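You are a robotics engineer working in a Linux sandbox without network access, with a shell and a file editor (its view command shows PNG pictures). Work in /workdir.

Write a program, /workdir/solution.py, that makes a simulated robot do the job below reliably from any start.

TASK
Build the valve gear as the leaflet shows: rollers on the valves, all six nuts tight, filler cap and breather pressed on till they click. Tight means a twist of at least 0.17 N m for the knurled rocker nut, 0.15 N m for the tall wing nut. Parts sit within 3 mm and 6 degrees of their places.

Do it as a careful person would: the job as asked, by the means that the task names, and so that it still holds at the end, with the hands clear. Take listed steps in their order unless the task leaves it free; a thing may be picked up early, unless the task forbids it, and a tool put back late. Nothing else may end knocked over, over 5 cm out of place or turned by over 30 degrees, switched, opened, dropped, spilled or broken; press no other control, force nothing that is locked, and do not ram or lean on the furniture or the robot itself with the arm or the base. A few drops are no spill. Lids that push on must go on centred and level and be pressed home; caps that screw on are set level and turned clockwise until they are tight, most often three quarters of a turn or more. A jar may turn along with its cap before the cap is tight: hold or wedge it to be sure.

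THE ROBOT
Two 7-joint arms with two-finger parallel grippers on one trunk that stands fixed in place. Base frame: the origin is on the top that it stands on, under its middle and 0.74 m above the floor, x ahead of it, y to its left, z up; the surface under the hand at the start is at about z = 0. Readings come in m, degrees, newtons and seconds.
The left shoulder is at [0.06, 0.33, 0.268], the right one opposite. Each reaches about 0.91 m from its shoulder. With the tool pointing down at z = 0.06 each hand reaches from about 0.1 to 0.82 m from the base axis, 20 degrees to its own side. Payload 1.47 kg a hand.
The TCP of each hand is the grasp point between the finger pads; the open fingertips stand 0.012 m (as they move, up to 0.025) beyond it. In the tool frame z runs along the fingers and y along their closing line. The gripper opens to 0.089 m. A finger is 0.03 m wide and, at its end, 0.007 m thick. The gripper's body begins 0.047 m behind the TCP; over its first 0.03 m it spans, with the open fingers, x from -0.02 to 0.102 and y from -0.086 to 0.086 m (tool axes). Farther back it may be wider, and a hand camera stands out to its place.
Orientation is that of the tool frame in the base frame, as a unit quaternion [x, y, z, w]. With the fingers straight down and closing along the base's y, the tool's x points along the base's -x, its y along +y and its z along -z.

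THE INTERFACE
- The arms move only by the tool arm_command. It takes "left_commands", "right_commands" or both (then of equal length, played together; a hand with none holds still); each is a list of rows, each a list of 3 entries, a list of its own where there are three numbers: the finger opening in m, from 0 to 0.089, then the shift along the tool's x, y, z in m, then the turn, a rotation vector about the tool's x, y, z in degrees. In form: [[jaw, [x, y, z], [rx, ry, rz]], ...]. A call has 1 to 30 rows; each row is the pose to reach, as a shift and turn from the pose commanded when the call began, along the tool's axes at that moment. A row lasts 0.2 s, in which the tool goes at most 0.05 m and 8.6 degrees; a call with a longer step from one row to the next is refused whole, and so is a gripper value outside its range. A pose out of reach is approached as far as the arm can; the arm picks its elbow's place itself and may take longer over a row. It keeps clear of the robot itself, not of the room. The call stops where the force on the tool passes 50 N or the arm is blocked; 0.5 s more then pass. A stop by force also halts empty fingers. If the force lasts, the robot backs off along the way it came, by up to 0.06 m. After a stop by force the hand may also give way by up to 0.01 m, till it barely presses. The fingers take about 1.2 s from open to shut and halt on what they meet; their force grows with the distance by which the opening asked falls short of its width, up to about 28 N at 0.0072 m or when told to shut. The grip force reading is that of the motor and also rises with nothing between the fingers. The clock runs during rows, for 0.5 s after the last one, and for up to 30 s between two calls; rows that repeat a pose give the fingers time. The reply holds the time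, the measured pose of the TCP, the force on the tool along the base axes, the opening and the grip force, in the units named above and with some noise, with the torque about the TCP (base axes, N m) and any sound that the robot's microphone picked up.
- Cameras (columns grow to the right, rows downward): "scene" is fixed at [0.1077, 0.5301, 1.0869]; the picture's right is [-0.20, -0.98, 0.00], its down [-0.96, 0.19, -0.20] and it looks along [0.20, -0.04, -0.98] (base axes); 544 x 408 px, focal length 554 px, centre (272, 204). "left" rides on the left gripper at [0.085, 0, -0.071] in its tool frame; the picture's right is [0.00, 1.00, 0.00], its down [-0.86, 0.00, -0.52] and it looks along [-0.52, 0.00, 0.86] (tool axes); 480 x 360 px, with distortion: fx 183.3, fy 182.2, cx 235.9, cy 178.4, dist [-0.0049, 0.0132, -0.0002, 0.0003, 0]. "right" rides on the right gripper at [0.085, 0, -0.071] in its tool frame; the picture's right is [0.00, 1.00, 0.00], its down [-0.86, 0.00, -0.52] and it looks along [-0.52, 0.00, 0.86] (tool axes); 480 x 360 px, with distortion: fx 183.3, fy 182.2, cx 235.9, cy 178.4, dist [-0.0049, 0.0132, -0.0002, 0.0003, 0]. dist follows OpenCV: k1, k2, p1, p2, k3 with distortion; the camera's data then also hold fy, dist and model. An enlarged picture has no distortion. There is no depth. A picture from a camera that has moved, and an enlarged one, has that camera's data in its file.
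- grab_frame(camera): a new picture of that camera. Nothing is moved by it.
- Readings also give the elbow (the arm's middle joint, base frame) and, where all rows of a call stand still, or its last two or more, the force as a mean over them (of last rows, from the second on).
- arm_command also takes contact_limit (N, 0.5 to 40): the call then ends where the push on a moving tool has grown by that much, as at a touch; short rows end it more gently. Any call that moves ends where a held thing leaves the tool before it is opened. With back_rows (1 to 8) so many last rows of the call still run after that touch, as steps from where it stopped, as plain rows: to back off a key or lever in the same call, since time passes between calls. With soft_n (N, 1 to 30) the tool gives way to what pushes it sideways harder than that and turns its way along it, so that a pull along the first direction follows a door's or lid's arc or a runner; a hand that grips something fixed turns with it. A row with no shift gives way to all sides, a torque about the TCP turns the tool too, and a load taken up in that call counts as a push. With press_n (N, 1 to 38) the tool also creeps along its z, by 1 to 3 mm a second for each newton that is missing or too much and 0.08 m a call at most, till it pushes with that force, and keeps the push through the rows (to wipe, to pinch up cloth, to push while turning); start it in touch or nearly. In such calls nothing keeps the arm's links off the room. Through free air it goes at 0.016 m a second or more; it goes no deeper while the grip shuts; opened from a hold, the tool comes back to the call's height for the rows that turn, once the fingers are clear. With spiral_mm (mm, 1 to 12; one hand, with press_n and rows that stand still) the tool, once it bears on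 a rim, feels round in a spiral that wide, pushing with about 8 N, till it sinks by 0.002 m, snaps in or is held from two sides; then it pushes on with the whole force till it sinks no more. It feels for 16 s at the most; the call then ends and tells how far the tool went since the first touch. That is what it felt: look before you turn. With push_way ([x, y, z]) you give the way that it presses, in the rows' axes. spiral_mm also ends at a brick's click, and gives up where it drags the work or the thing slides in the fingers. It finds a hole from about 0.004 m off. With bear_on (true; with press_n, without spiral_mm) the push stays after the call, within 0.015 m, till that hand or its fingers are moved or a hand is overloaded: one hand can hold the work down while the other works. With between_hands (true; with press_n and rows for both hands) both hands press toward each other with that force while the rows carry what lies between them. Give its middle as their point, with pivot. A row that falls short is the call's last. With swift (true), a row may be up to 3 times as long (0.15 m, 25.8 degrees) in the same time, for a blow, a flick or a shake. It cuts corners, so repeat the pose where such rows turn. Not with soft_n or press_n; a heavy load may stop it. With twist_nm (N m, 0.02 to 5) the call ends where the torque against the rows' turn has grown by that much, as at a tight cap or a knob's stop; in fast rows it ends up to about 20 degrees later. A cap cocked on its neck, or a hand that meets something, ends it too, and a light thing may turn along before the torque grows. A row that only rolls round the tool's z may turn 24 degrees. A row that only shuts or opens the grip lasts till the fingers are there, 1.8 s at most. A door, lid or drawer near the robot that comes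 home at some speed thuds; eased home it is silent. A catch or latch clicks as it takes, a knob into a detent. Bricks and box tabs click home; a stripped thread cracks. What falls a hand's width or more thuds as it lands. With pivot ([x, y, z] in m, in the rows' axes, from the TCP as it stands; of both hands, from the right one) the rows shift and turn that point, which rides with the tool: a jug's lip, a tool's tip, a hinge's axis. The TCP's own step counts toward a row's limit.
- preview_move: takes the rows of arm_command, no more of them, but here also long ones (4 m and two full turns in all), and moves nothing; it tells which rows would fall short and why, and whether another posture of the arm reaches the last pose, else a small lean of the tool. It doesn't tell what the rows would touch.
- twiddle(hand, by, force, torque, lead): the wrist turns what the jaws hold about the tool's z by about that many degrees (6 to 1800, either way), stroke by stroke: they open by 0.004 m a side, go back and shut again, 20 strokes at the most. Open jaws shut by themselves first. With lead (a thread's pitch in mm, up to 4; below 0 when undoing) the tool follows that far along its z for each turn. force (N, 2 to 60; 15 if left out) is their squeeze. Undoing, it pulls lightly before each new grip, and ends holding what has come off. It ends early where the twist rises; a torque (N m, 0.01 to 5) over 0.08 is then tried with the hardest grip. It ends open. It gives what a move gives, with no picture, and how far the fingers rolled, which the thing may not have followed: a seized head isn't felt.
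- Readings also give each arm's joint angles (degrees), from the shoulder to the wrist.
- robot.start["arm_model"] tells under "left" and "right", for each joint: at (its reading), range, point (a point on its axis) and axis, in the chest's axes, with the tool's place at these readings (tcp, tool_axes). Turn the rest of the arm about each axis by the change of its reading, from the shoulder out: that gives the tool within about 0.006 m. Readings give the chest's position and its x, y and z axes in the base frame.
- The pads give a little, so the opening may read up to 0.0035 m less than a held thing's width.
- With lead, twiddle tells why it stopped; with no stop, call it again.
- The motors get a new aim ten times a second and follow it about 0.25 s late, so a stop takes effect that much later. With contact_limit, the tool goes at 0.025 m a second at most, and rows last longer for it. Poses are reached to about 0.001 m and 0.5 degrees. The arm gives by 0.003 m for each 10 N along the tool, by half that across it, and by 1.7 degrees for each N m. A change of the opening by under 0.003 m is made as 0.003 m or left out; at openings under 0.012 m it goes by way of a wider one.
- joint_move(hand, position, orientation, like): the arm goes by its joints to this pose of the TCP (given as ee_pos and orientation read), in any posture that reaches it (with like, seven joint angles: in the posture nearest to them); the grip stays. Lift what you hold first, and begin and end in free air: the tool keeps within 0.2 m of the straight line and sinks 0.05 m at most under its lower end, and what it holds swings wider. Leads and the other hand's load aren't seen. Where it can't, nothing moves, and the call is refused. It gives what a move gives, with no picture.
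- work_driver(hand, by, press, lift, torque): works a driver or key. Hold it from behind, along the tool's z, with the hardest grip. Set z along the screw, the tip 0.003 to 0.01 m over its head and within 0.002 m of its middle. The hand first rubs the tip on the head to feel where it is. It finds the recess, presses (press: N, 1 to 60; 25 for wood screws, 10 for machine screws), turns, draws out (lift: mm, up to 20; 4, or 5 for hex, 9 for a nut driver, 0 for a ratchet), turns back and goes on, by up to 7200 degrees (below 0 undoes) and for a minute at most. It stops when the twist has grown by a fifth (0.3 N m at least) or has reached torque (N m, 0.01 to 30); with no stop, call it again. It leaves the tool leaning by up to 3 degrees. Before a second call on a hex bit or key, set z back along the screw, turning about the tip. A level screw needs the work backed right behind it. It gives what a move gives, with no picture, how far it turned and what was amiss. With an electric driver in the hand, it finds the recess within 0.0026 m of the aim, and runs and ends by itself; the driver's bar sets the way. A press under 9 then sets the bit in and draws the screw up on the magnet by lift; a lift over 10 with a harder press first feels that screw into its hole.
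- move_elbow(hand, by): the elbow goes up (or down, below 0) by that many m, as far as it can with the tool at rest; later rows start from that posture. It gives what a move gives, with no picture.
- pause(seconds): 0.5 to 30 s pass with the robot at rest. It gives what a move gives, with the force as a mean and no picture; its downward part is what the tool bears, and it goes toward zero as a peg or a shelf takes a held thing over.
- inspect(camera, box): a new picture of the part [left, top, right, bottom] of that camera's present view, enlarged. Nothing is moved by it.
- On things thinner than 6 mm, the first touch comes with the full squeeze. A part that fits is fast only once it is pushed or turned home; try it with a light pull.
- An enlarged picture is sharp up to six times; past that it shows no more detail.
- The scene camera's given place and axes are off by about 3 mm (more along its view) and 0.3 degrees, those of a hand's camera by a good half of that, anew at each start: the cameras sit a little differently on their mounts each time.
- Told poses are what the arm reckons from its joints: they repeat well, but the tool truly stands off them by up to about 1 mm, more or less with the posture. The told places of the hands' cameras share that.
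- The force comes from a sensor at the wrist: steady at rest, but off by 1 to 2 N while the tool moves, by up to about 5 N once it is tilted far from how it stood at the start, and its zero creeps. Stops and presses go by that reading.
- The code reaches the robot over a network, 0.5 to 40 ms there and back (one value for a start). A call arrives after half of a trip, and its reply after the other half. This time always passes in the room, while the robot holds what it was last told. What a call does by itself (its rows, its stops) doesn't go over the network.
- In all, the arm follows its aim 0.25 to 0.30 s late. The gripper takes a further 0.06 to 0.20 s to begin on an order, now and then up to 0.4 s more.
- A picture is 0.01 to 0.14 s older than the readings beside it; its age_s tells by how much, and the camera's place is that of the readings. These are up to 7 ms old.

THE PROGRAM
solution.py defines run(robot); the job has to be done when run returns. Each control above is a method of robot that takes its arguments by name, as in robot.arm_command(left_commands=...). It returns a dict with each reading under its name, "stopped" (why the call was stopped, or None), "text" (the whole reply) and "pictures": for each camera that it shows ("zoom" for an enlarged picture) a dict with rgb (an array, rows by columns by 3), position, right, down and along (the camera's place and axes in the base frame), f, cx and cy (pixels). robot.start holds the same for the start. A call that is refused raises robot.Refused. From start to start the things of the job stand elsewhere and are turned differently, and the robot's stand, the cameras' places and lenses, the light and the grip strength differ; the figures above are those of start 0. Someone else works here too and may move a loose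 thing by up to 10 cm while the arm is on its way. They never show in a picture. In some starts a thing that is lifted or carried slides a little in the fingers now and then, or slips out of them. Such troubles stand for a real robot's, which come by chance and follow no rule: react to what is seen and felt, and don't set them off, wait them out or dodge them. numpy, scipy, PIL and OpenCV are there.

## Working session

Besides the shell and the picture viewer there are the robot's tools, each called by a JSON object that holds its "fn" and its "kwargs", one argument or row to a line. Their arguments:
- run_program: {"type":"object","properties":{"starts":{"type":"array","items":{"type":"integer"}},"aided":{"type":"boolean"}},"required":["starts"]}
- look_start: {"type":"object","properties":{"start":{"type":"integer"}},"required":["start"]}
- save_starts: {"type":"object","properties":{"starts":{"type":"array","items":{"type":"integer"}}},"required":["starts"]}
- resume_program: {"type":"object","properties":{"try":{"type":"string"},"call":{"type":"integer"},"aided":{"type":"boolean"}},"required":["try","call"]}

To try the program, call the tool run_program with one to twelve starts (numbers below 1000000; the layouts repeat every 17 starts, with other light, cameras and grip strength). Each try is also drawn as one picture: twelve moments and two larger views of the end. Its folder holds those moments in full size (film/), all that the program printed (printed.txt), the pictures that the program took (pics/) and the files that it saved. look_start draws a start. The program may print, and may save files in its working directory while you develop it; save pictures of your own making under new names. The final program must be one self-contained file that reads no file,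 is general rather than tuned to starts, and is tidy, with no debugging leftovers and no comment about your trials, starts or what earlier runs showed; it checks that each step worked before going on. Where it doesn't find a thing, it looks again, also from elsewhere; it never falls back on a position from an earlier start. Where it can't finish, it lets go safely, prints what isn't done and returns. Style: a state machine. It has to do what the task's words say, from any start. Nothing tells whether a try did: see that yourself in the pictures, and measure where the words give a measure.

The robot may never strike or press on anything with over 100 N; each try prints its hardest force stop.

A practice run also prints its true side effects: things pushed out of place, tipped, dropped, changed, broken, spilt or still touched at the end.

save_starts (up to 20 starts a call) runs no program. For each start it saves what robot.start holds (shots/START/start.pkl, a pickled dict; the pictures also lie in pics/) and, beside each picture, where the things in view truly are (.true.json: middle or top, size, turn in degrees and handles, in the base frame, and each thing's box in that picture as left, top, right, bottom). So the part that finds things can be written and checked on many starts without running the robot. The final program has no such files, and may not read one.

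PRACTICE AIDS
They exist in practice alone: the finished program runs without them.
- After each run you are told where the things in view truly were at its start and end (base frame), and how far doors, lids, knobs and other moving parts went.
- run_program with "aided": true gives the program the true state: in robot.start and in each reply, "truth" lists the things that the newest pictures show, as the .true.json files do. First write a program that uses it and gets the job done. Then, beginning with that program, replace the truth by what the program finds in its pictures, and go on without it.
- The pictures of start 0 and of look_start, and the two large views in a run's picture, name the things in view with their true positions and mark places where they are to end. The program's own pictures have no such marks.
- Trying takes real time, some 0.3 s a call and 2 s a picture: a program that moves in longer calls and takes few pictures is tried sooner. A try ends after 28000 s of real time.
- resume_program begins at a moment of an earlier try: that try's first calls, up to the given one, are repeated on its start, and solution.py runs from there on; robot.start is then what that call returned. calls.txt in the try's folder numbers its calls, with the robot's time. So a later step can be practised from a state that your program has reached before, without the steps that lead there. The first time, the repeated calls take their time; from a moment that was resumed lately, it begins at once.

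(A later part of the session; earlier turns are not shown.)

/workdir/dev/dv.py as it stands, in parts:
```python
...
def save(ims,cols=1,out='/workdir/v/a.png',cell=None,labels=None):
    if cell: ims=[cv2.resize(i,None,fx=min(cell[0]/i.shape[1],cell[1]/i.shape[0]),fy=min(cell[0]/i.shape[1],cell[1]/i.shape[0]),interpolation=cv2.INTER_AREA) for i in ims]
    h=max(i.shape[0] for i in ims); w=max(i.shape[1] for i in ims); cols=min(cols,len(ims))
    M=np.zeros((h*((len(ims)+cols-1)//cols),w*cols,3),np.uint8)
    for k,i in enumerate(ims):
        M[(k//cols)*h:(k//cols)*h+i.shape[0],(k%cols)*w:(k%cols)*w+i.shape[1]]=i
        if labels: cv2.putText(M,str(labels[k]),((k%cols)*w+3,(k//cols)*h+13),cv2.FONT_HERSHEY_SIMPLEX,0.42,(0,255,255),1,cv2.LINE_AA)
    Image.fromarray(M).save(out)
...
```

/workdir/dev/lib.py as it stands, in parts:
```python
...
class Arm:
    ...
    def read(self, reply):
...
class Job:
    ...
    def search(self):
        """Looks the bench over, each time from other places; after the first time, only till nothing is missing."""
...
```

```bash
cd /workdir; cat > /tmp/m.py <<'E'
import sys,glob,cv2,numpy as np
from PIL import Image
d,lo,hi=sys.argv[1],int(sys.argv[2]),int(sys.argv[3])
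fs=[f for f in sorted(glob.glob(f'runs/{d}/pics/*.png'),key=lambda f:int(f.split('/')[-1].split('_')[0])) if lo<=int(f.split('/')[-1].split('_')[0])<=hi]
step=int(sys.argv[4]) if len(sys.argv)>4 else 1
fs=fs[::step][:30]
W,H=(320,240) if len(fs)<=16 else (256,192); cols=4 if len(fs)<=16 else 5
M=np.zeros((H*((len(fs)+cols-1)//cols),W*cols,3),np.uint8)
for k,f in enumerate(fs):
    im=cv2.resize(np.array(Image.open(f).convert('RGB')),(W,H),interpolation=cv2.INTER_AREA)
    cv2.putText(im,f.split('/')[-1][:-4],(3,14),cv2.FONT_HERSHEY_SIMPLEX,0.5,(0,255,255),1,cv2.LINE_AA)
    M[k//cols*H:(k//cols+1)*H,k%cols*W:(k%cols+1)*W]=im
Image.fromarray(M).save('v/a.png'); print(len(fs))
E
ls runs/043_start159/pics | grep png | sort -n | tr '\n' ' ' | sed 's/_zoom.png//g; s/_left.png/L/g' | cut -c1-1500; grep -c "inspect\|grab" runs/043_start159/calls.txt; grep -n "inspect\|grab" runs/043_start159/calls.txt | awk '{n++; if ($1+0>=425 && $1+0<=490) print n, $0}' | tr '\n' ';'
```

```text
000L 000_right.png 000_scene.png 008L 011 013 016 018 021 022 023 024 026 027 028 029 032 033 034 037 038 039 040 042 043 044 047 048 051 053 060 062 067 068 072 073 074 076 077 078 080 083 086 090 093 095 098 106 113 120 122 125 128 136 140 147 149 151 155 162 167 174 176 180 183 191 198 204 207 211 221 228 233 239 248 250 252 256 259 266 277 279 285 292 296 303 305 307 311 320 327 355 361 370 372 374 376 378 381 389 399 401 410 417 424 431 438 440 443 446 453 457 463 466 468 470 472 475 482 486 493 496 503 507 517 519 521 533 534 537 544 548 566 571 578 582 600 604 608 614 616 619 626 630 647 649 652 656 661 662 664 669 670 672 673 677 678 680 682 684 685 691 693 698 700 702 703 705 706 708 712 717 721 724 725 726 728 729 731 735 740 745 748 749 752 756 759 763 766 767 769 774 776 782 784 786 787 789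 790 791 796 798 801 805 808 809 813 814 815 820 821 823 825 827 829 831 833 835 837 838 840 843 845 849 851 852 854 857 859 861 863 865 867 869 871 873 876 883 893 895 897 898 900 904 
241
118 429:429 723.2 s inspect;119 432:432 726.6 s inspect;120 439:439 736.5 s inspect;121 443:443 744.3 s inspect;122 452:452 779.6 s inspect;123 454:454 783.4 s inspect;124 456:456 790.3 s inspect;125 467:467 813.5 s inspect;126 468:468 813.8 s inspect;127 471:471 818.9 s inspect;128 478:478 828.7 s inspect;129 482:482 837.7 s inspect;
```

```bash
cd /workdir; ls runs/043_start159/pics | grep png | sort -n | sed -n '118,133p' | tr '\n' ' '; a=$(ls runs/043_start159/pics | grep png | sort -n | sed -n '118p' | cut -d_ -f1); b=$(ls runs/043_start159/pics | grep png | sort -n | sed -n '133p' | cut -d_ -f1); python3 /tmp/m.py 043_start159 $a $b
```

```text
475_zoom.png 482_zoom.png 486_zoom.png 493_zoom.png 496_zoom.png 503_zoom.png 507_zoom.png 517_zoom.png 519_zoom.png 521_zoom.png 533_zoom.png 534_zoom.png 537_zoom.png 544_zoom.png 548_zoom.png 566_zoom.png 16
```

View /workdir/v/a.png

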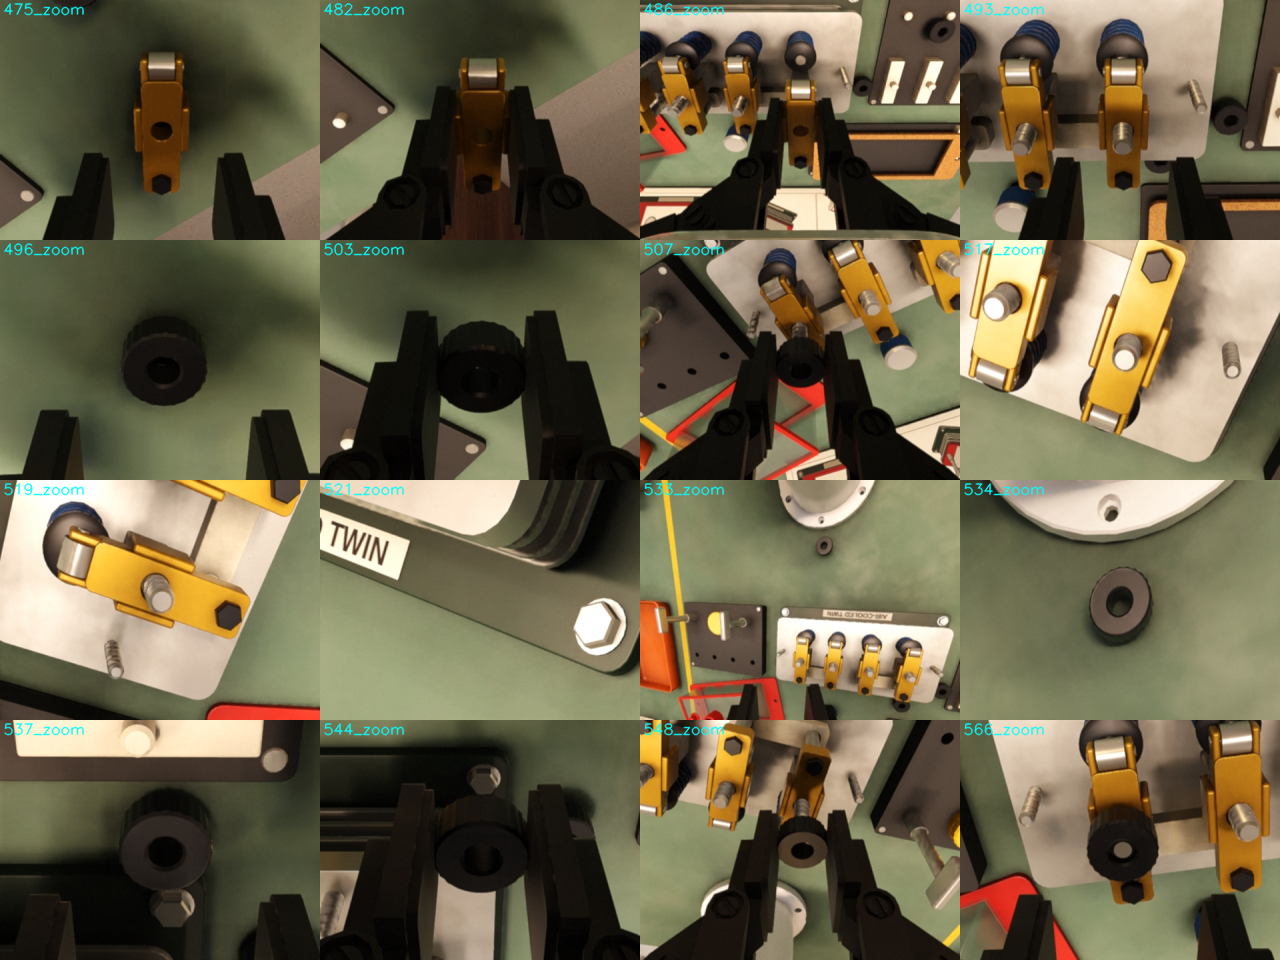

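```bash
cd /workdir; grep -l "shut on nothing" runs/*/log.txt runs/*/printed.txt 2>/dev/null; grep -h "twiddle (" runs/03[3-9]_*/log.txt | sed 's/.*v \?//' | awk '{$1="";$2="";print}' | sed 's/[0-9.]*$//' | cut -c1-70 | sort | uniq -c | sort -rn | head; for s in 041_start152 041_start154 041_start155 043_start165 043_start158 043_start164; do echo $s; awk '{t=$2; if ($4=="twiddle") printf "%d:%.0f ", $1, t-p; p=t} END {print ""}' runs/$s/calls.txt; done
```

```text
runs/026_start87/log.txt
runs/026_start88/log.txt
runs/030_start93/log.txt
runs/031_start103/log.txt
runs/033_start110/log.txt
runs/033_start111/log.txt
runs/033_start115/log.txt
runs/037_start132/log.txt
runs/037_start134/log.txt
runs/043_start159/printed.txt
runs/043_start165/printed.txt
    383   None 
     96   the twist at the wrist rose to the torque asked for 
      5   the grip shut on nothing 
      3   the arm has no room for the strokes 
041_start152
365:30 367:38 369:38 371:38 373:33 411:56 434:30 436:37 438:38 440:23 502:29 504:30 506:38 508:38 510:37 563:30 565:38 567:38 569:38 571:21 
041_start154
351:30 353:39 355:38 357:38 359:33 392:31 394:39 396:39 398:39 400:39 422:12 485:30 487:39 489:39 491:54 493:22 523:30 525:38 527:38 529:39 531:12 
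041_start155
357:47 359:34 382:30 384:38 386:46 407:36 409:39 411:39 413:50 415:4 436:14 483:30 485:39 487:39 489:52 491:15 552:30 554:40 556:39 558:54 560:14 
043_start165
355:30 357:39 359:39 361:38 363:20 394:30 396:39 398:38 400:38 402:21 444:30 446:38 448:38 450:54 452:50 474:13 510:30 512:30 514:39 516:60 518:28 
043_start158
513:30 515:31 517:39 519:39 521:22 561:48 563:30 565:39 567:39 569:21 605:36 628:30 630:38 632:38 634:35 659:30 661:38 663:38 665:38 667:12 
043_start164
409:30 411:39 413:39 415:39 417:12 484:29 486:39 488:38 490:52 492:21 532:30 534:38 536:38 538:38 540:21 578:37 604:29 606:38 608:38 610:45 
```

```bash
cd /workdir; grep -n -B1 -A14 "^NUTS\|^NUT =\|^NUT_" dev/src/30_tables.py dev/src/20_shapes.py | cut -c1-200 | head -90; grep -h -B3 -A1 "twiddle (" runs/036_start13[0-2]/log.txt | grep -A2 "lowered" | cut -c1-150 | head -50
```

```text
dev/src/30_tables.py-8-END_STUDS = (-96, 96)
dev/src/30_tables.py:9:NUT_PITCH, NUT_THREAD, WING_PITCH = 1.25 * MM, 8 * MM, 1.0 * MM
dev/src/30_tables.py-10-
dev/src/30_tables.py-11-ROD = Shape([drum(0, 0, 8, (4, 66), "steel"), drum(0, 0, 6.7, (1.1, 68.9), "steel"), drum(0, 0, 3.9, (0, 70), "steel")],
dev/src/30_tables.py-12-            has_shaft=True)
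dev/src/30_tables.py-13-GUIDE = Shape([slab(0, 0, 16, 58, (0, 10), "cream", 4.2)],
dev/src/30_tables.py-14-              [(0, y, z, 9, side) for y in (-20, 20) for z, side in ((0, -1), (10, 1))])
dev/src/30_tables.py-15-ROCKER = Shape([block((-21, 30.5), (-7.5, 7.5), (6.2, 16), "gold", 2.5),
dev/src/30_tables.py-16-                *(block((-9.5, 9.5), (s * 7.5, s * 10.2), (0, 16), "gold") for s in (-1, 1)),
dev/src/30_tables.py-17-                *(block((-29.5, -21), (s * 4.5, s * 7.5), (6.8, 15.3), "gold") for s in (-1, 1)),
dev/src/30_tables.py-18-                moved(shift(-25 * MM, 0, 11 * MM) @ turn(X, 90), drum(0, 0, 10, (-4.3, 4.3), "steel")),
dev/src/30_tables.py-19-                drum(25, 0, 8.2, (16, 19), "black")],
dev/src/30_tables.py-20-               [(0, 0, 16, 8.6, 1), (0, 0, 6.2, 8.6, -1)])
dev/src/30_tables.py:21:NUT = Shape([drum(0, 0, 22, (4, 14.8), "black"), drum(0, 0, 13.5, (0, 4), "black")],
dev/src/30_tables.py-22-            [(0, 0, 14.8, 9.3, 1), (0, 0, 0, 9, -1)], 1.2)
dev/src/30_tables.py-23-GASKET = Shape([*(block((s * 38.8, s * 47), (-76, 76), (0, 4), "cork") for s in (-1, 1)),
dev/src/30_tables.py-24-                *(block((-47, 47), (s * 76, s * 106), (0, 4), "cork") for s in (-1, 1))],
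dev/src/30_tables.py-25-               [(0, y, z, 7, side) for y in END_STUDS for z, side in ((0, -1), (4, 1))], 2.5)
dev/src/30_tables.py-26-COVER = Shape([*(block((-47, 47), (s * 76.3, s * 106), (0, 4.4), "red") for s in (-1, 1)),
dev/src/30_tables.py-27-               *(block((s * 39.5, s * 47), (-76.3, 76.3), (0, 4.4), "red") for s in (-1, 1)),
dev/src/30_tables.py-28-               slab(0, 0, 84, 158, (5, 62), "clear"),
dev/src/30_tables.py-29-               *(block((s * 38, s * 43), (-79.8, 79.8), (59, 61.3), "red") for s in (-1, 1)),
dev/src/30_tables.py-30-               *(block((-38, 38), (s * 74.5, s * 79.8), (59, 61.3), "red") for s in (-1, 1)),
dev/src/30_tables.py-31-               drum(0, 0, 27.6, (63, 84.3), "red"),
dev/src/30_tables.py-32-               drum(0, -52, 19.7, (62, 64), "red"), drum(0, -52, 11.6, (64, 74.2), "red")],
dev/src/30_tables.py-33-              [(0, y, 4.4, 7, 1) for y in END_STUDS] + [(0, 0, 84.3, 20, 1)], 2.5)
dev/src/30_tables.py-34-WING_NUT = Shape([drum(0, 0, 9.8, (22.5, 65), "steel"), drum(0, 0, 14, (0, 22.5), "steel"),
dev/src/30_tables.py-35-                  slab(0, 0, 37.5, 7.7, (65, 77), "steel", 2.5)], has_shaft=True)
--
dev/src/30_tables.py-132-               ANY_WAY + [OTHER_SIDE], (18,), slant=34)
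dev/src/30_tables.py:133:NUTS = Kind("knurled nut", NUT, "black", places(0, VALVES, 94), 0.013,
dev/src/30_tables.py-134-            [Grip((0, 0, 9.5), 22, ALL_ROUND, 3.5), Grip((0, 0, 7.4), 14.8, ACROSS_Z, 7, 1)],
dev/src/30_tables.py-135-            ANY_WAY, (20, 40), is_round=True, fastening="twiddle", torque=0.17)
dev/src/30_tables.py-136-GASKETS = Kind("gasket", GASKET, "cork", places(0, [0], 50), 0.025,
dev/src/30_tables.py-137-               [Grip((x, 0, 2), 8.2, ACROSS_X, 3) for x in (-42.9, 42.9)], [UPRIGHT], (8, 20), EITHER_WAY,
dev/src/30_tables.py-138-               fall=0.016, rolls=(0, -6, 6, -13, 13, -21, 21), leeway=-2, plain=0.47)
dev/src/30_tables.py-139-COVERS = Kind("cover", COVER, "red", places(0, [0], 54), 0.021,
dev/src/30_tables.py-140-              [Grip((0, 0, 76), 27.6, ALL_ROUND, 8)], [UPRIGHT], (8,), slant=12, plain=0.4)
dev/src/30_tables.py-141-WING_NUTS = Kind("wing nut", WING_NUT, "steel", places(0, END_STUDS, 58.4), 0.0166,
dev/src/30_tables.py-142-                 [Grip((0, 0, 73), 7.7, ACROSS_Y, 7), Grip((0, 0, 40), 9.8, ALL_ROUND, 7, 1),
dev/src/30_tables.py-143-                  Grip((0, 0, 14), 14, ALL_ROUND, 7, 1), Grip((0, 0, 38.5), 77, ACROSS_Z, 5, 1)],
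dev/src/30_tables.py-144-                 [UPRIGHT, ON_SIDE], (10, 20), (HALF_TURN,), homes=places(-36, (-276, -166), 22),
dev/src/30_tables.py-145-                 plain=0.35, plain_fallen=0.48, fastening="strokes", torque=0.15)
dev/src/30_tables.py-146-BREATHERS = Kind("breather", BREATHER, "cream", places(0, [-52], 118.4), 0.011,
dev/src/30_tables.py-147-                 [Grip((0, 0, 23), 27, ALL_ROUND, 8), Grip((0, 0, 16.25), 32.5, ACROSS_Z, 7, 1)],grep: runs/036_start13[0-2]/log.txt: No such file or directory
```

```bash
cd /workdir; for f in 033_start110 033_start111 033_start115 037_start132 037_start134 031_start103 030_start93; do echo == $f; grep -B7 -A7 "shut on nothing" runs/$f/log.txt | grep -v "^known\|swing\|cpu\|true \[" | cut -c1-190 | head -14; done
```

```text
== 033_start110
  head <(289.5,292.8,0.5) yaw 0.0 tilt 0.1 m872 e0.57 t0.74> [0.1 0.2 0.4] error 0.4
  lowered to 7.3 [0.6 0.5 0.2] [-0.16, 0.03, 0.02] stopped in row 9 (left hand): the force 
  twiddle (289.7,352.9,131.7) yaw -29.2 tilt 0.5v 6.2 540.0 None  0.0343
  twiddle (290.7,352.2,129.4) yaw -29.7 tilt 0.6v 3.9 540.0 None  0.0343
  twiddle (290.3,352.4,127.7) yaw -29.9 tilt 0.9v 2.2 540.0 None  0.0343
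  twiddle (289.9,352.6,125.7) yaw -30.0 tilt 0.9v 0.2 540.0 None  0.0343
  twiddle (288.1,352.4,133.2) yaw 149.9 tilt 0.8v 7.7 0.0 the grip shut on nothing  0.0
TROUBLE FASTEN the knurled nut does not get tight
  examined knurled nut [600, 602] <(289.5,353.0,94.6) yaw -4.4 tilt 2.9 m218 e0.80 t0.93> from (289.6,352.8,94.3) yaw 30.7 tilt 0.3
== 033_start111
  head <(240.2,542.4,0.5) yaw 0.0 tilt 0.2 m425 e0.61 t0.70> [-0.2  0.   0.2] error 0.8
  lowered to 7.6 [ 0.6  0.4 -0.1] [-0.05, 0.04, 0.0] stopped in row 8 (left hand): the force 
  twiddle (239.8,522.9,131.0) yaw -119.8 tilt 0.9v 5.9 540.0 None  0.0348
  twiddle (240.7,524.3,129.8) yaw -120.7 tilt 0.9v 4.7 540.0 None  0.0348
  twiddle (240.1,523.1,126.6) yaw -120.4 tilt 1.0v 1.5 540.0 None  0.0348
  twiddle (240.2,522.7,125.5) yaw -120.4 tilt 1.1v 0.4 540.0 None  0.0343
  twiddle (241.7,514.0,133.6) yaw 25.3 tilt 1.3v 8.5 20.0 the grip shut on nothing  0.0
TROUBLE FASTEN the knurled nut does not get tight
  examined knurled nut [435, 437] <(240.0,522.2,94.2) yaw -14.6 tilt 2.7 m219 e0.79 t0.97> from (240.0,522.6,94.5) yaw 75.0 tilt 0.1
  third view 439 <(239.7,522.5,94.3) yaw 72.3 tilt 2.7 m327 e0.80 t0.95>
== 033_start115
  head <(290.0,492.3,0.7) yaw 0.0 tilt 0.3 m533 e0.54 t0.68> [0.4 0.3 0.6] error 0.7
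  lowered to 6.2 [-0.8  0.4  1.3] [-0.03, -0.07, 0.0] stopped in row 10 (left hand): the force
  twiddle (289.8,512.6,130.3) yaw -135.0 tilt 0.7v 4.6 540.0 None  0.0344
  twiddle (290.1,512.9,128.4) yaw -134.7 tilt 1.2v 2.7 540.0 None  0.0344
  twiddle (290.2,512.4,126.4) yaw -134.6 tilt 1.6v 0.7 540.0 None  0.0344
  twiddle (290.3,512.5,125.5) yaw -134.6 tilt 1.6v -0.2 540.0 None  0.0344
  twiddle (288.7,510.7,133.9) yaw 29.3 tilt 1.9v 8.2 10.0 the grip shut on nothing  0.0
TROUBLE FASTEN the knurled nut does not get tight
  examined knurled nut [601, 603] <(289.7,512.1,93.4) yaw -29.4 tilt 2.7 m216 e0.78 t0.97> from (290.2,513.2,94.2) yaw 60.3 tilt 0.1
  third view 605 <(289.4,512.3,93.7) yaw 84.5 tilt 2.8 m324 e0.79 t0.95>
== 037_start132
  head <(290.0,492.4,0.3) yaw -0.0 tilt 0.1 m593 e0.53 t0.70> [-0.5  0.3  0.2] error 0.8
  lowered to 10.5 [-0.9 -1.4 -0.3] [0.06, 0.0, 0.01] stopped in row 7 (left hand): the force 
  twiddle (289.8,552.4,134.0) yaw -104.8 tilt 0.4v 9.2 540.0 None  0.0348
  twiddle (290.0,552.6,129.2) yaw -105.0 tilt 0.5v 4.4 540.0 None  0.0348
  twiddle (289.9,551.8,127.0) yaw -105.2 tilt 0.6v 2.2 540.0 None  0.0344
  twiddle (290.4,552.8,124.7) yaw -105.5 tilt 0.9v -0.1 540.0 None  0.0344
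  twiddle (291.1,547.5,134.0) yaw 19.4 tilt 1.7v 9.2 50.0 the grip shut on nothing  0.0
TROUBLE FASTEN the knurled nut does not get tight
  examined knurled nut [519, 521] <(290.6,552.4,94.4) yaw -19.7 tilt 1.3 m209 e0.78 t0.93> from (290.0,552.7,94.3) yaw 135.2 tilt 0.3
  plan seat (290.5,552.2,125.4) yaw 55.3 tilt 0.0v G (0.0,0.0,31.0) yaw 75.0 tilt 0.0v w 0.022 open 0.034 0.0 0.2
== 037_start134
  head <(290.1,493.0,0.2) yaw -0.2 tilt 0.1 m437 e0.60 t0.71> [-0.2  0.3  0.2] error 0.4
  lowered to 10.7 [-0.2 -0.5 -0.2] [0.01, 0.01, 0.0] stopped in row 6 (left hand): the force 
  twiddle (290.4,472.6,134.3) yaw -120.1 tilt 0.5v 8.8 540.0 None  0.0348
  twiddle (291.2,473.9,130.3) yaw -120.2 tilt 1.1v 4.8 540.0 None  0.0824
  twiddle (290.7,473.6,130.5) yaw -120.1 tilt 1.2v 5.0 540.0 None  0.082
  twiddle (290.4,472.1,126.2) yaw -120.7 tilt 1.5v 0.7 540.0 None  0.0344
  twiddle (291.7,471.8,134.6) yaw 74.6 tilt 1.6v 9.1 270.0 the grip shut on nothing  0.0
TROUBLE FASTEN the knurled nut does not get tight
  examined knurled nut [495, 497] <(290.8,472.7,95.2) yaw -6.2 tilt 2.9 m218 e0.81 t0.92> from (290.3,473.4,94.0) yaw 119.8 tilt 0.3
  third view 499 <(290.1,472.7,95.2) yaw -156.0 tilt 0.9 m307 e0.78 t0.90>
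== 031_start103
  head <(290.0,392.6,-0.1) yaw -0.1 tilt 0.1 m664 e0.64 t0.70> [ 0.1 -0.5 -0.1] error 0.2
  lowered to 8.0 [ 0.4  0.5 -0.1] [-0.07, -0.03, 0.0] stopped in row 8 (left hand): the force 
  twiddle (290.2,373.1,130.9) yaw -30.1 tilt 0.5v 5.8 540.0 None  0.0348
  twiddle (290.1,372.5,128.6) yaw -30.0 tilt 0.6v 3.5 540.0 None  0.0348
  twiddle (290.6,372.3,127.8) yaw -31.4 tilt 1.1v 2.7 540.0 None  0.0344
  twiddle (290.2,372.2,125.8) yaw -31.6 tilt 1.3v 0.7 540.0 None  0.0344
  twiddle (289.2,371.8,134.1) yaw 147.2 tilt 1.2v 9.0 0.0 the grip shut on nothing  0.0
TROUBLE FASTEN the knurled nut does not get tight
  examined knurled nut [480, 486] <(290.1,373.4,94.5) yaw 12.6 tilt 2.9 m217 e0.80 t0.93> from (289.9,372.7,94.4) yaw 89.8 tilt 0.4
  third view 488 <(290.1,373.3,94.6) yaw -67.3 tilt 2.1 m276 e0.80 t0.76>
== 030_start93
  head <(290.6,292.6,0.6) yaw -0.0 tilt 0.2 m458 e0.54 t0.73> [ 0.1 -0.2  0.5] error 0.9
  lowered to 5.7 [-0.2  0.2  1.3] [-0.04, 0.01, -0.02] stopped in row 10 (left hand): the force
  twiddle (290.8,352.9,136.2) yaw 179.4 tilt 0.5v 5.2 540.0 None  0.0347
  twiddle (290.2,352.7,132.9) yaw 179.2 tilt 0.1v 1.9 540.0 None  0.0347
  twiddle (290.2,352.4,131.7) yaw 178.9 tilt 0.4v 0.7 540.0 None  0.0347
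  twiddle (290.4,352.2,129.5) yaw 179.1 tilt 0.7v -1.5 540.0 None  0.0347
  twiddle (290.6,352.3,133.4) yaw 179.0 tilt 0.7v 2.4 0.0 the grip shut on nothing  0.0
TROUBLE FASTEN the knurled nut does not get tight
  examined knurled nut [637, 639] <(290.3,352.5,93.5) yaw 2.7 tilt 2.6 m185 e0.81 t0.74> from (289.4,352.6,94.1) yaw -30.1 tilt 0.3
  third view 641 <(290.3,352.4,94.0) yaw 160.5 tilt 2.4 m249 e0.80 t0.66>
```

```bash
cd /workdir; python3 - <<'E'
import glob,re,collections
rows=[]
for f in sorted(glob.glob('runs/03[3-9]_*/log.txt')):
    L=open(f).read().split('\n')
    for i,l in enumerate(L):
        if 'FASTEN' in l and 'knurled' in l and 'cpu' in l:
            j=i-1; pre=[]
            while 'cpu' not in L[j]: pre.append(L[j]); j-=1
            if 'FIT' not in L[j]: continue
            low=[p for p in pre if 'lowered' in p]; sp=[p for p in pre if 'spiral' in p]
            tw=[]; k=i+1
            while 'cpu' not in L[k]: 
                if 'twiddle' in L[k]: tw.append(L[k])
                k+=1
            rolled=sum(float(re.search(r'v? (-?[\d.]+) (-?\d+) ',t[t.index('tilt')+8:]).group(2)) for t in tw)
            end='nothing' if 'nothing' in tw[-1] else 'room' if 'room' in tw[-1] else 'ok'
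            rows.append((float(low[0].split()[2]), float(sp[0].split()[2]) if sp else None, rolled, end, f[5:17], low[0].split(None,3)[3][:60]))
rows.sort(key=lambda r:r[0])
for r in rows:
    if r[3]!='ok' or r[1] is not None or r[0]>9.0 or r[0]<7: print(r)
print(len(rows), collections.Counter(round(r[0]*2)/2 for r in rows))
E
```

```text
Traceback (most recent call last):
  File "<stdin>", line 15, in <module>
  File "<stdin>", line 15, in <genexpr>
AttributeError: 'NoneType' object has no attribute 'group'
```

```bash
cd /workdir; python3 - <<'E'
import glob,re,collections
rows=[]
for f in sorted(glob.glob('runs/0[23][0-9]_*/log.txt')):
    if f<'runs/026': continue
    L=open(f).read().split('\n')
    for i,l in enumerate(L):
        if 'FASTEN' in l and 'knurled' in l and 'cpu' in l:
            j=i-1; pre=[]
            while 'cpu' not in L[j]: pre.insert(0,L[j]); j-=1
            if 'FIT' not in L[j]: continue
            low=[p for p in pre if 'lowered' in p]; sp=[p for p in pre if 'spiral' in p]
            tw=[]; k=i+1
            while k<len(L) and 'cpu' not in L[k]: 
                if 'twiddle (' in L[k]: tw.append(L[k].split())
                k+=1
            if not tw: continue
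            try: rolled=sum(float(t[7]) for t in tw); hs=[float(t[6]) for t in tw]
            except Exception: continue
            last=' '.join(tw[-1])
            end='nothing' if 'nothing' in last else 'room' if 'room' in last else 'ok'
            rows.append((float(low[-1].split()[2]), [float(s.split()[2]) for s in sp], rolled, hs[:2], end, f[5:17], re.search(r'\[.*?\]',low[-1]).group(0), re.search(r'row \d+',low[-1]+'row 0').group(0)))
rows.sort(key=lambda r:r[0])
for r in rows:
    if r[1] or r[0]>8.7: print(r)
print(len(rows), sorted(collections.Counter(round(r[0]*2)/2 for r in rows).items()))
print(collections.Counter((r[7],round(r[0])) for r in rows))
E
for s in 043_start159 043_start157 043_start165; do awk '{t=$2; if ($4=="twiddle" && q=="arm_command" && r=="arm_command" && u=="inspect") printf "%d:%.1f ", $1, d; d=t-p; p=t; u=r; r=q; q=$4} END {print ""}' runs/$s/calls.txt; done
```

```text
446:1.9 485:2.3 516:2.0 561:2.3 
394:2.0 493:1.9 528:2.0 587:2.1 
355:2.4 394:2.3 444:2.1 510:2.2 Traceback (most recent call last):
  File "<stdin>", line 21, in <module>
ValueError: could not convert string to float: 'to'
```

```bash
cd /workdir; cat > /tmp/n.py <<'E'
import glob,re,collections
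rows=[]
for f in sorted(glob.glob('runs/0[234][0-9]_*/log.txt')):
    if f<'runs/026': continue
    L=open(f).read().split('\n')
    for i,l in enumerate(L):
        if 'FASTEN' in l and 'knurled' in l and 'cpu' in l:
            j=i-1; pre=[]
            while 'cpu' not in L[j]: pre.insert(0,L[j]); j-=1
            if 'FIT' not in L[j]: continue
            low=[p for p in pre if 'lowered' in p]; sp=[p for p in pre if 'spiral_mm to' in p]
            tw=[]; k=i+1
            while k<len(L) and 'cpu' not in L[k]: 
                if 'twiddle (' in L[k]: tw.append(L[k].split())
                k+=1
            if not tw: continue
            try: rolled=sum(float(t[7]) for t in tw); hs=[float(t[6]) for t in tw]
            except Exception: continue
            last=' '.join(tw[-1])
            end='nothing' if 'nothing' in last else 'room' if 'room' in last else 'ok'
            rows.append((float(low[-1].split()[2]), [float(s.split()[2]) for s in sp], rolled, hs[:2], end, f[5:17], re.search(r'\[.*?\]',low[-1]).group(0), re.search(r'row \d+',low[-1]+'row 0').group(0)))
rows.sort(key=lambda r:r[0])
for r in rows:
    if r[1] or r[0]>8.7: print(*r)
print(len(rows), sorted(collections.Counter(round(r[0]*2)/2 for r in rows).items()))
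print(sorted(collections.Counter((r[7],round(r[0])) for r in rows).items()))
E
python3 /tmp/n.py
```

```text
Traceback (most recent call last):
  File "/tmp/n.py", line 21, in <module>
    rows.append((float(low[-1].split()[2]), [float(s.split()[2]) for s in sp], rolled, hs[:2], end, f[5:17], re.search(r'\[.*?\]',low[-1]).group(0), re.search(r'row \d+',low[-1]+'row 0').group(0)))
                 ~~~~~^^^^^^^^^^^^^^^^^^^^
ValueError: could not convert string to float: 'to'
```

```bash
cd /workdir; sed -i "s/if 'lowered' in p/if p.startswith('  lowered to')/; s/if 'spiral_mm to' in p/if p.startswith('  spiral_mm to')/; s/if not tw: continue/if not tw or not low: continue/" /tmp/n.py; python3 /tmp/n.py
```

```text
9.4 [] 2342.0 [7.7, 4.9] ok 037_start138 [-0.5  0.5 -0.3] row 7
9.7 [] 2441.0 [5.9, 3.7] ok 030_start95/ [-0.7  0.2 -0.6] row 7
9.8 [] 2643.0 [10.0, 4.4] ok 033_start113 [ 0.1 -0.4  0. ] row 8
9.8 [] 2393.0 [9.0, 4.0] ok 037_start129 [-0.3 -0.3 -0.2] row 8
9.8 [] 2382.0 [10.1, 4.4] ok 039_start142 [-0.6 -0.8  0. ] row 7
9.9 [] 2403.0 [9.8, 5.0] ok 037_start137 [-1.  0.  0.] row 8
10.0 [] 2372.0 [8.0, 4.3] ok 031_start102 [ 0.1  0.3 -0.2] row 8
10.0 [] 2392.0 [9.5, 4.7] ok 031_start105 [-0.9 -0.7  0.1] row 7
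10.0 [] 2395.0 [9.1, 4.3] ok 031_start108 [-1.8  0.1 -0.5] row 7
10.0 [] 2393.0 [8.9, 3.2] ok 033_start116 [ 0.1 -0.9 -0.5] row 8
10.1 [] 2416.0 [8.1, 4.0] ok 030_start95/ [ 0.1  0.4 -0.3] row 7
10.2 [] 2373.0 [9.5, 3.8] ok 032_start85/ [-0.5 -1.1 -0.4] row 6
10.2 [] 2405.0 [7.7, 6.0] ok 037_start140 [ 0.8 -0.3 -0.9] row 7
10.3 [] 2392.0 [5.0, 4.3] ok 030_start93/ [-0.8  1.6  0.3] row 7
10.3 [] 2393.0 [10.1, 4.7] ok 037_start132 [-0.8 -1.  -0.1] row 7
10.3 [] 2383.0 [9.7, 3.1] ok 037_start134 [-0.9 -0.6 -0.4] row 8
10.4 [] 2426.0 [7.4, 4.3] ok 031_start101 [-0.8  0.3  0.5] row 8
10.4 [] 2170.0 [9.9, 4.5] ok 031_start105 [ 2.9  1.9 -1. ] row 7
10.4 [] 2559.0 [9.3, 4.6] ok 039_start143 [ 0.1 -0.6  0.3] row 7
10.4 [] 2407.0 [10.2, 3.7] ok 039_start143 [ 0.1 -0.6  0.1] row 7
10.4 [] 2448.0 [10.3, 4.3] ok 039_start146 [-0.2 -0.2 -0.4] row 7
10.5 [] 2210.0 [9.2, 4.4] nothing 037_start132 [-0.9 -1.4 -0.3] row 7
10.5 [] 2445.0 [9.9, 3.9] ok 039_start143 [ 0.1 -0.3 -0.3] row 7
10.6 [] 2406.0 [9.3, 3.3] ok 030_start100 [-0.5 -0.4 -0.2] row 8
10.6 [] 2406.0 [10.5, 3.5] ok 030_start98/ [ 0.1 -0.2 -0.2] row 7
10.6 [] 2383.0 [9.6, 4.0] ok 031_start103 [-1.   0.7 -1.4] row 7
10.6 [] 2447.0 [7.3, 0.7] ok 039_start144 [ 0.4  0.5 -0.8] row 6
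10.7 [] 2431.0 [10.7, 5.9] ok 030_start93/ [-0.9  0.9  0.4] row 7
10.7 [] 2396.0 [9.6, 5.0] ok 030_start95/ [ 0.5  0.2 -0.2] row 7
10.7 [] 2430.0 [8.8, 4.8] nothing 037_start134 [-0.2 -0.5 -0.2] row 6
10.7 [] 2407.0 [8.2, 4.5] ok 039_start144 [ 0.4  0.  -0.2] row 7
10.7 [] 0.0 [11.3] room 042_start140 [ 0.4 -0.1 -0.5] row 7
10.8 [] 2632.0 [7.7, 3.6] ok 031_start103 [-0.5  0.3 -0.8] row 7
10.8 [] 2423.0 [8.4, 4.3] ok 037_start137 [-0.1  0.7  0.1] row 6
10.8 [] 2417.0 [9.2, 3.8] ok 039_start144 [-0.4  0.3 -0.1] row 7
10.9 [] 2415.0 [10.5, 3.8] ok 030_start100 [-0.8 -0.4 -0.3] row 7
10.9 [] 2393.0 [9.7, 3.7] ok 039_start141 [ 0.1 -0.2  1.7] row 6
11.0 [] 2382.0 [8.8, 4.7] ok 030_start98/ [ 0.8  0.3 -0.5] row 6
11.0 [7.1] 2170.0 [5.5, 3.9] ok 033_start110 [-0.1  0.2 -0.3] row 7
11.1 [7.7] 2190.0 [5.9, 3.4] ok 030_start94/ [-0.3 -0.6 -0.1] row 7
11.1 [7.7] 2187.0 [5.0, 3.5] ok 033_start112 [ 0.  -0.1  0.7] row 7
11.1 [9.6] 2269.0 [6.6, 3.8] ok 037_start130 [-1.1  0.1  0.1] row 7
11.6 [8.5] 2201.0 [7.6, 4.7] ok 030_start96/ [-0.2  0.7  0. ] row 7
176 [(5.5, 1), (6.0, 2), (6.5, 9), (7.0, 24), (7.5, 55), (8.0, 35), (8.5, 7), (9.5, 2), (10.0, 11), (10.5, 19), (11.0, 10), (11.5, 1)]
[(('row 10', 6), 4), (('row 10', 7), 2), (('row 6', 10), 1), (('row 6', 11), 5), (('row 7', 7), 1), (('row 7', 8), 9), (('row 7', 9), 1), (('row 7', 10), 14), (('row 7', 11), 13), (('row 7', 12), 1), (('row 8', 6), 2), (('row 8', 7), 19), (('row 8', 8), 34), (('row 8', 9), 1), (('row 8', 10), 7), (('row 8', 11), 1), (('row 9', 6), 3), (('row 9', 7), 28), (('row 9', 8), 30)]
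```

```bash
cd /workdir; python3 - <<'E'
import glob
calls=[l.split() for l in open('runs/043_start162/calls.txt')]
pics=sorted(glob.glob('runs/043_start162/pics/*.png'),key=lambda f:int(f.split('/')[-1].split('_')[0]))[3:]
ins=[c for c in calls if c[3] in('inspect','grab_frame')]
print(len(ins),len(pics))
print(' '.join(f"{c[0]}@{float(c[1]):.0f}:{p.split('/')[-1].split('_')[0]}" for c,p in zip(ins,pics) if float(c[1])>1560))
E
```

```text
275 275
551@1560:643 552@1561:644 554@1565:646 556@1568:648 558@1573:650 559@1573:651 564@1581:656 569@1588:662 571@1591:664 573@1596:666 574@1597:667 576@1600:669 578@1603:671 580@1608:673 582@1612:675 584@1614:677 588@1620:681 593@1628:686 599@1637:692 601@1640:694 603@1645:696 605@1648:698 607@1650:700 609@1654:702 611@1658:704 612@1658:705 614@1663:707 616@1666:709 617@1667:710 619@1670:712 621@1672:715 623@1676:717 625@1680:719 630@1688:724 631@1689:725 636@1698:730 641@1705:735 646@1714:740 650@1721:744 656@1731:750 658@1733:752 660@1735:754 662@1739:756 663@1740:757 664@1741:758 666@1745:760 668@1748:762 672@1753:766 674@1757:768 676@1761:771 678@1764:773 680@1766:775 682@1769:777 684@1773:779 686@1776:781 688@1781:783 690@1783:785 693@1791:788 695@1794:790 697@1797:792 699@1801:794 701@1805:796 705@1812:800 711@1822:806 713@1826:808 715@1829:810 717@1832:812 719@1834:814 721@1838:816 723@1841:818 725@1846:820 727@1849:822 729@1854:825 733@1860:829 735@1863:831 739@1872:835 742@1878:838 746@1885:842 748@1888:844 750@1891:846 754@1896:850 755@1897:851 757@1901:853 759@1904:855 761@1906:857 763@1910:859 765@1913:861 767@1918:863 768@1919:864 770@1922:866 776@1930:872 780@1935:876 782@1937:878 791@1951:887 793@1955:890 795@1957:892 797@1961:894 799@1964:896 801@1966:898 803@1970:900 805@1975:902 811@1984:908 816@1990:913 818@1992:915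 820@1995:917 822@1997:919 824@2000:921 826@2004:923 828@2006:925 830@2012:927 832@2016:929 833@2016:930 835@2020:932 837@2023:934 841@2031:938 843@2034:940 848@2043:945 852@2049:949 854@2051:951 856@2053:953 858@2055:955 860@2059:958 862@2062:960 864@2064:962 866@2068:964 868@2072:966 870@2076:968 872@2080:970 874@2084:972 881@2096:979 883@2099:981 885@2103:983 894@2117:992 896@2120:994 900@2125:998 902@2130:1000 904@2135:1002 906@2137:1004 908@2140:1006 910@2142:1008 912@2145:1010 914@2147:1012 916@2152:1014 918@2154:1016
```

```bash
cd /workdir; python3 /tmp/m.py 043_start162 600 681
```

```text
23
```

View /workdir/v/a.png

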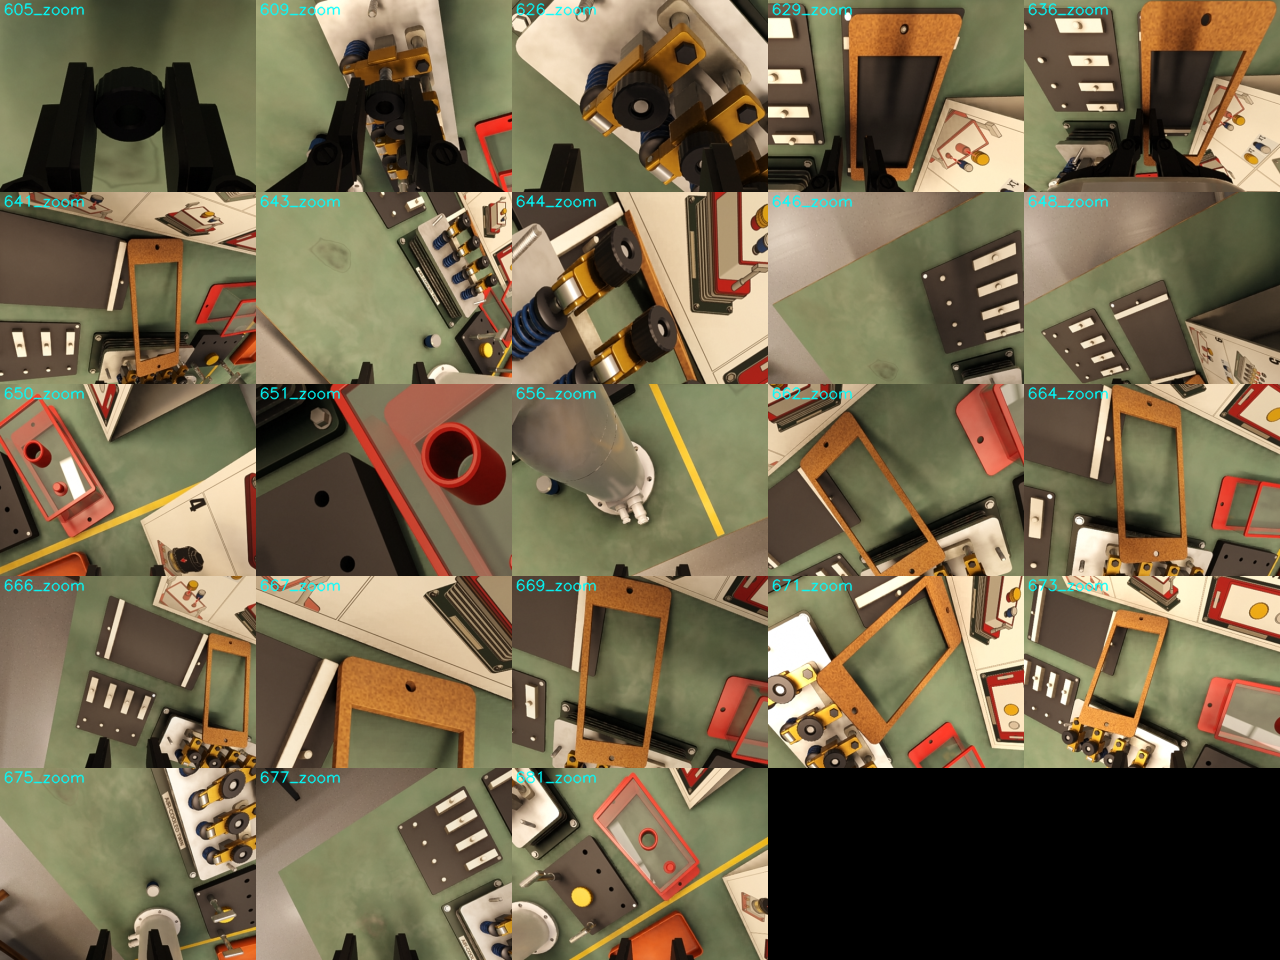

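```bash
cd /workdir; sed -n 1,99p dev/src/47_search.py; grep -n "^def best_shifts" -A22 dev/src/40_vision.py;  grep -n "^def headings" -A8 dev/src/*.py
```

```text
# ---------------------------------------------------------------- finding things in pictures

def sweep(picture, patches, places):
    """The likeliest poses, over some places and all headings, of patches: points that should be bright in an image."""
    guesses = []
    for yaw in range(-180, 180, 10):
        scores = 0
        for points, image in patches:
            pixels = picture.project(places[:, None] + carry(turn(Z, yaw), points))
            scores = scores + (sample(image, pixels) * picture.inside(pixels)).mean(1) / len(patches)
        guesses.append((scores.max(), pose(places[scores.argmax()]) @ turn(Z, yaw)))
    return sorted(guesses, key=lambda guess: -guess[0])


def find_station(picture):
    """The station's pose in a wide picture, or None: first by its light and dark plates, then by their edges."""
    pattern = np.array([(x, y, 1) for x in (-0.8, 0, 0.8) for y in (-0.8, -0.3, 0.3, 0.8)])
    patches = [(carry(plate.T, pattern * plate.half), picture.tints[plate.colour])
               for plate in (HEAD.list[2], HOLDER.list[0], TRAY.list[0])]
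    beside = [(x, y, 0) for x in (-0.09, 0.09) for y in np.arange(-0.3, 0.31, 0.1)]
    guesses = sweep(picture, patches + [(beside, picture.tints["green"])], box_of_shifts((240, 560, 0), 10) + (0.36, 0.2, 0))
    shifts, found = box_of_shifts((24, 24, 0), 3), []
    for _, guess in guesses[:3]:
        for T in (guess @ turn(Z, d) for d in (-4, -2, 0, 2, 4)):
            scores = merits([picture], STATION, T, shifts, 3, None)
            found.append((scores.max(), pose(shifts[scores.argmax()]) @ T))
    fit = Fit.of([picture], STATION, max(found, key=lambda f: f[0])[1], stiffness((5, 5, 1, 0.2, 0.2, 2)), None,
                 tolerances=(3, 2, 1.5, 1.5))
    say('station', fit)  #DBG
    return fit.T if fit.edges > 0.3 and fit.tint > 0.6 else None


def find_leaflet(picture, station):
    """The pose, in the station's frame, of the middle of the leaflet's foot: where the bench's green ends."""
    def greens(T, x, ys):
        points = carry(station @ T, np.outer(ys, Y) + x * X)
        pixels = picture.project(points)
        is_seen = picture.inside(pixels) & ~picture.hand.hide(points, picture.eye)
        return (sample(picture.tints["green"], pixels[None])[0] - 0.5) * is_seen

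    ys = np.arange(-0.17, 0.17, 0.005)
    T = max((shift(x * MM) @ turn(Z, yaw) for x in range(224, 260) for yaw in np.arange(-5, 5, 0.5)),
            key=lambda T: (greens(T, -0.004, ys) - greens(T, 0.004, ys)).sum())
    ys = np.arange(-0.28, 0.28, 0.002)
    green = greens(T, 0.012, ys)
    return T @ shift(y=max(ys[110:171], key=lambda y: green @ np.sign(np.abs(ys - y) - 0.218) - abs(y)))


def centred(shape, turned, centre):
    return pose(centre - turned[:3, :3] @ shape.centre, turned[:3, :3])


def headings(kind, rest):
    """A way of lying, in steps round the vertical."""
    if kind.is_round and abs(rest[2, 2]) > 0.5:
        return [rest]
    step = min(15.0, np.degrees(5 * MM / kind.shape.reach))
    return [turn(Z, yaw) @ rest for yaw in np.arange(0, 180 if len(kind.twins) > 1 else 360, step)]


def about_centre(shape, T, vector):
    return nudge(T, np.append(np.zeros(3), np.radians(vector)), carry(T, shape.centre))


def best_shifts(pictures, shape, poses, shifts, blur, others, count):
    """The best few of the poses, each moved by the shift that suits it."""
    found = []
    for T in poses:
        scores = merits(pictures, shape, T, shifts, blur, others)
        found.append((scores.max(), pose(shifts[scores.argmax()]) @ T))
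    return [T for _, T in sorted(found, key=lambda f: -f[0])[:count]]


@dataclass
class Fit:
    """A pose of a shape, with how much it explains and the shares of its edges and colour that are there."""
    T: np.ndarray
    merit: float
    edges: float
    tint: float

    @staticmethod
    def at(pictures, shape, T, others):
        edges, length, tint, area = np.sum([(*edges_found(p, shape, T, others), scores[0], area) for p in pictures
                                            for scores, area in [tint_scores(p, shape, T, STAY, others)]], 0)
        return Fit(T, merit(edges, length, tint, area), edges / max(length, 0.04), tint / max(area, 5e-5))

    @staticmethod
    def of(pictures, shape, T, belief, others, **options):
        return Fit.at(pictures, shape, refine(pictures, shape, T, belief, others, **options), others)

    def clarity(self, kind):
        """How plainly a part of this kind shows: above 1 it is there."""
        return min(self.edges / (kind.plain_fallen if is_fallen(self.T) else kind.plain), self.tint / 0.45)

    def __repr__(self): return f'<{show(self.T)} m{self.merit:.0f} e{self.edges:.2f} t{self.tint:.2f}>'  #DBG

dev/src/47_search.py:55:def headings(kind, rest):
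dev/src/47_search.py-56-    """A way of lying, in steps round the vertical."""
dev/src/47_search.py-57-    if kind.is_round and abs(rest[2, 2]) > 0.5:
dev/src/47_search.py-58-        return [rest]
dev/src/47_search.py-59-    step = min(15.0, np.degrees(5 * MM / kind.shape.reach))
dev/src/47_search.py-60-    return [turn(Z, yaw) @ rest for yaw in np.arange(0, 180 if len(kind.twins) > 1 else 360, step)]
dev/src/47_search.py-61-
dev/src/47_search.py-62-
dev/src/47_search.py-63-def about_centre(shape, T, vector):
```

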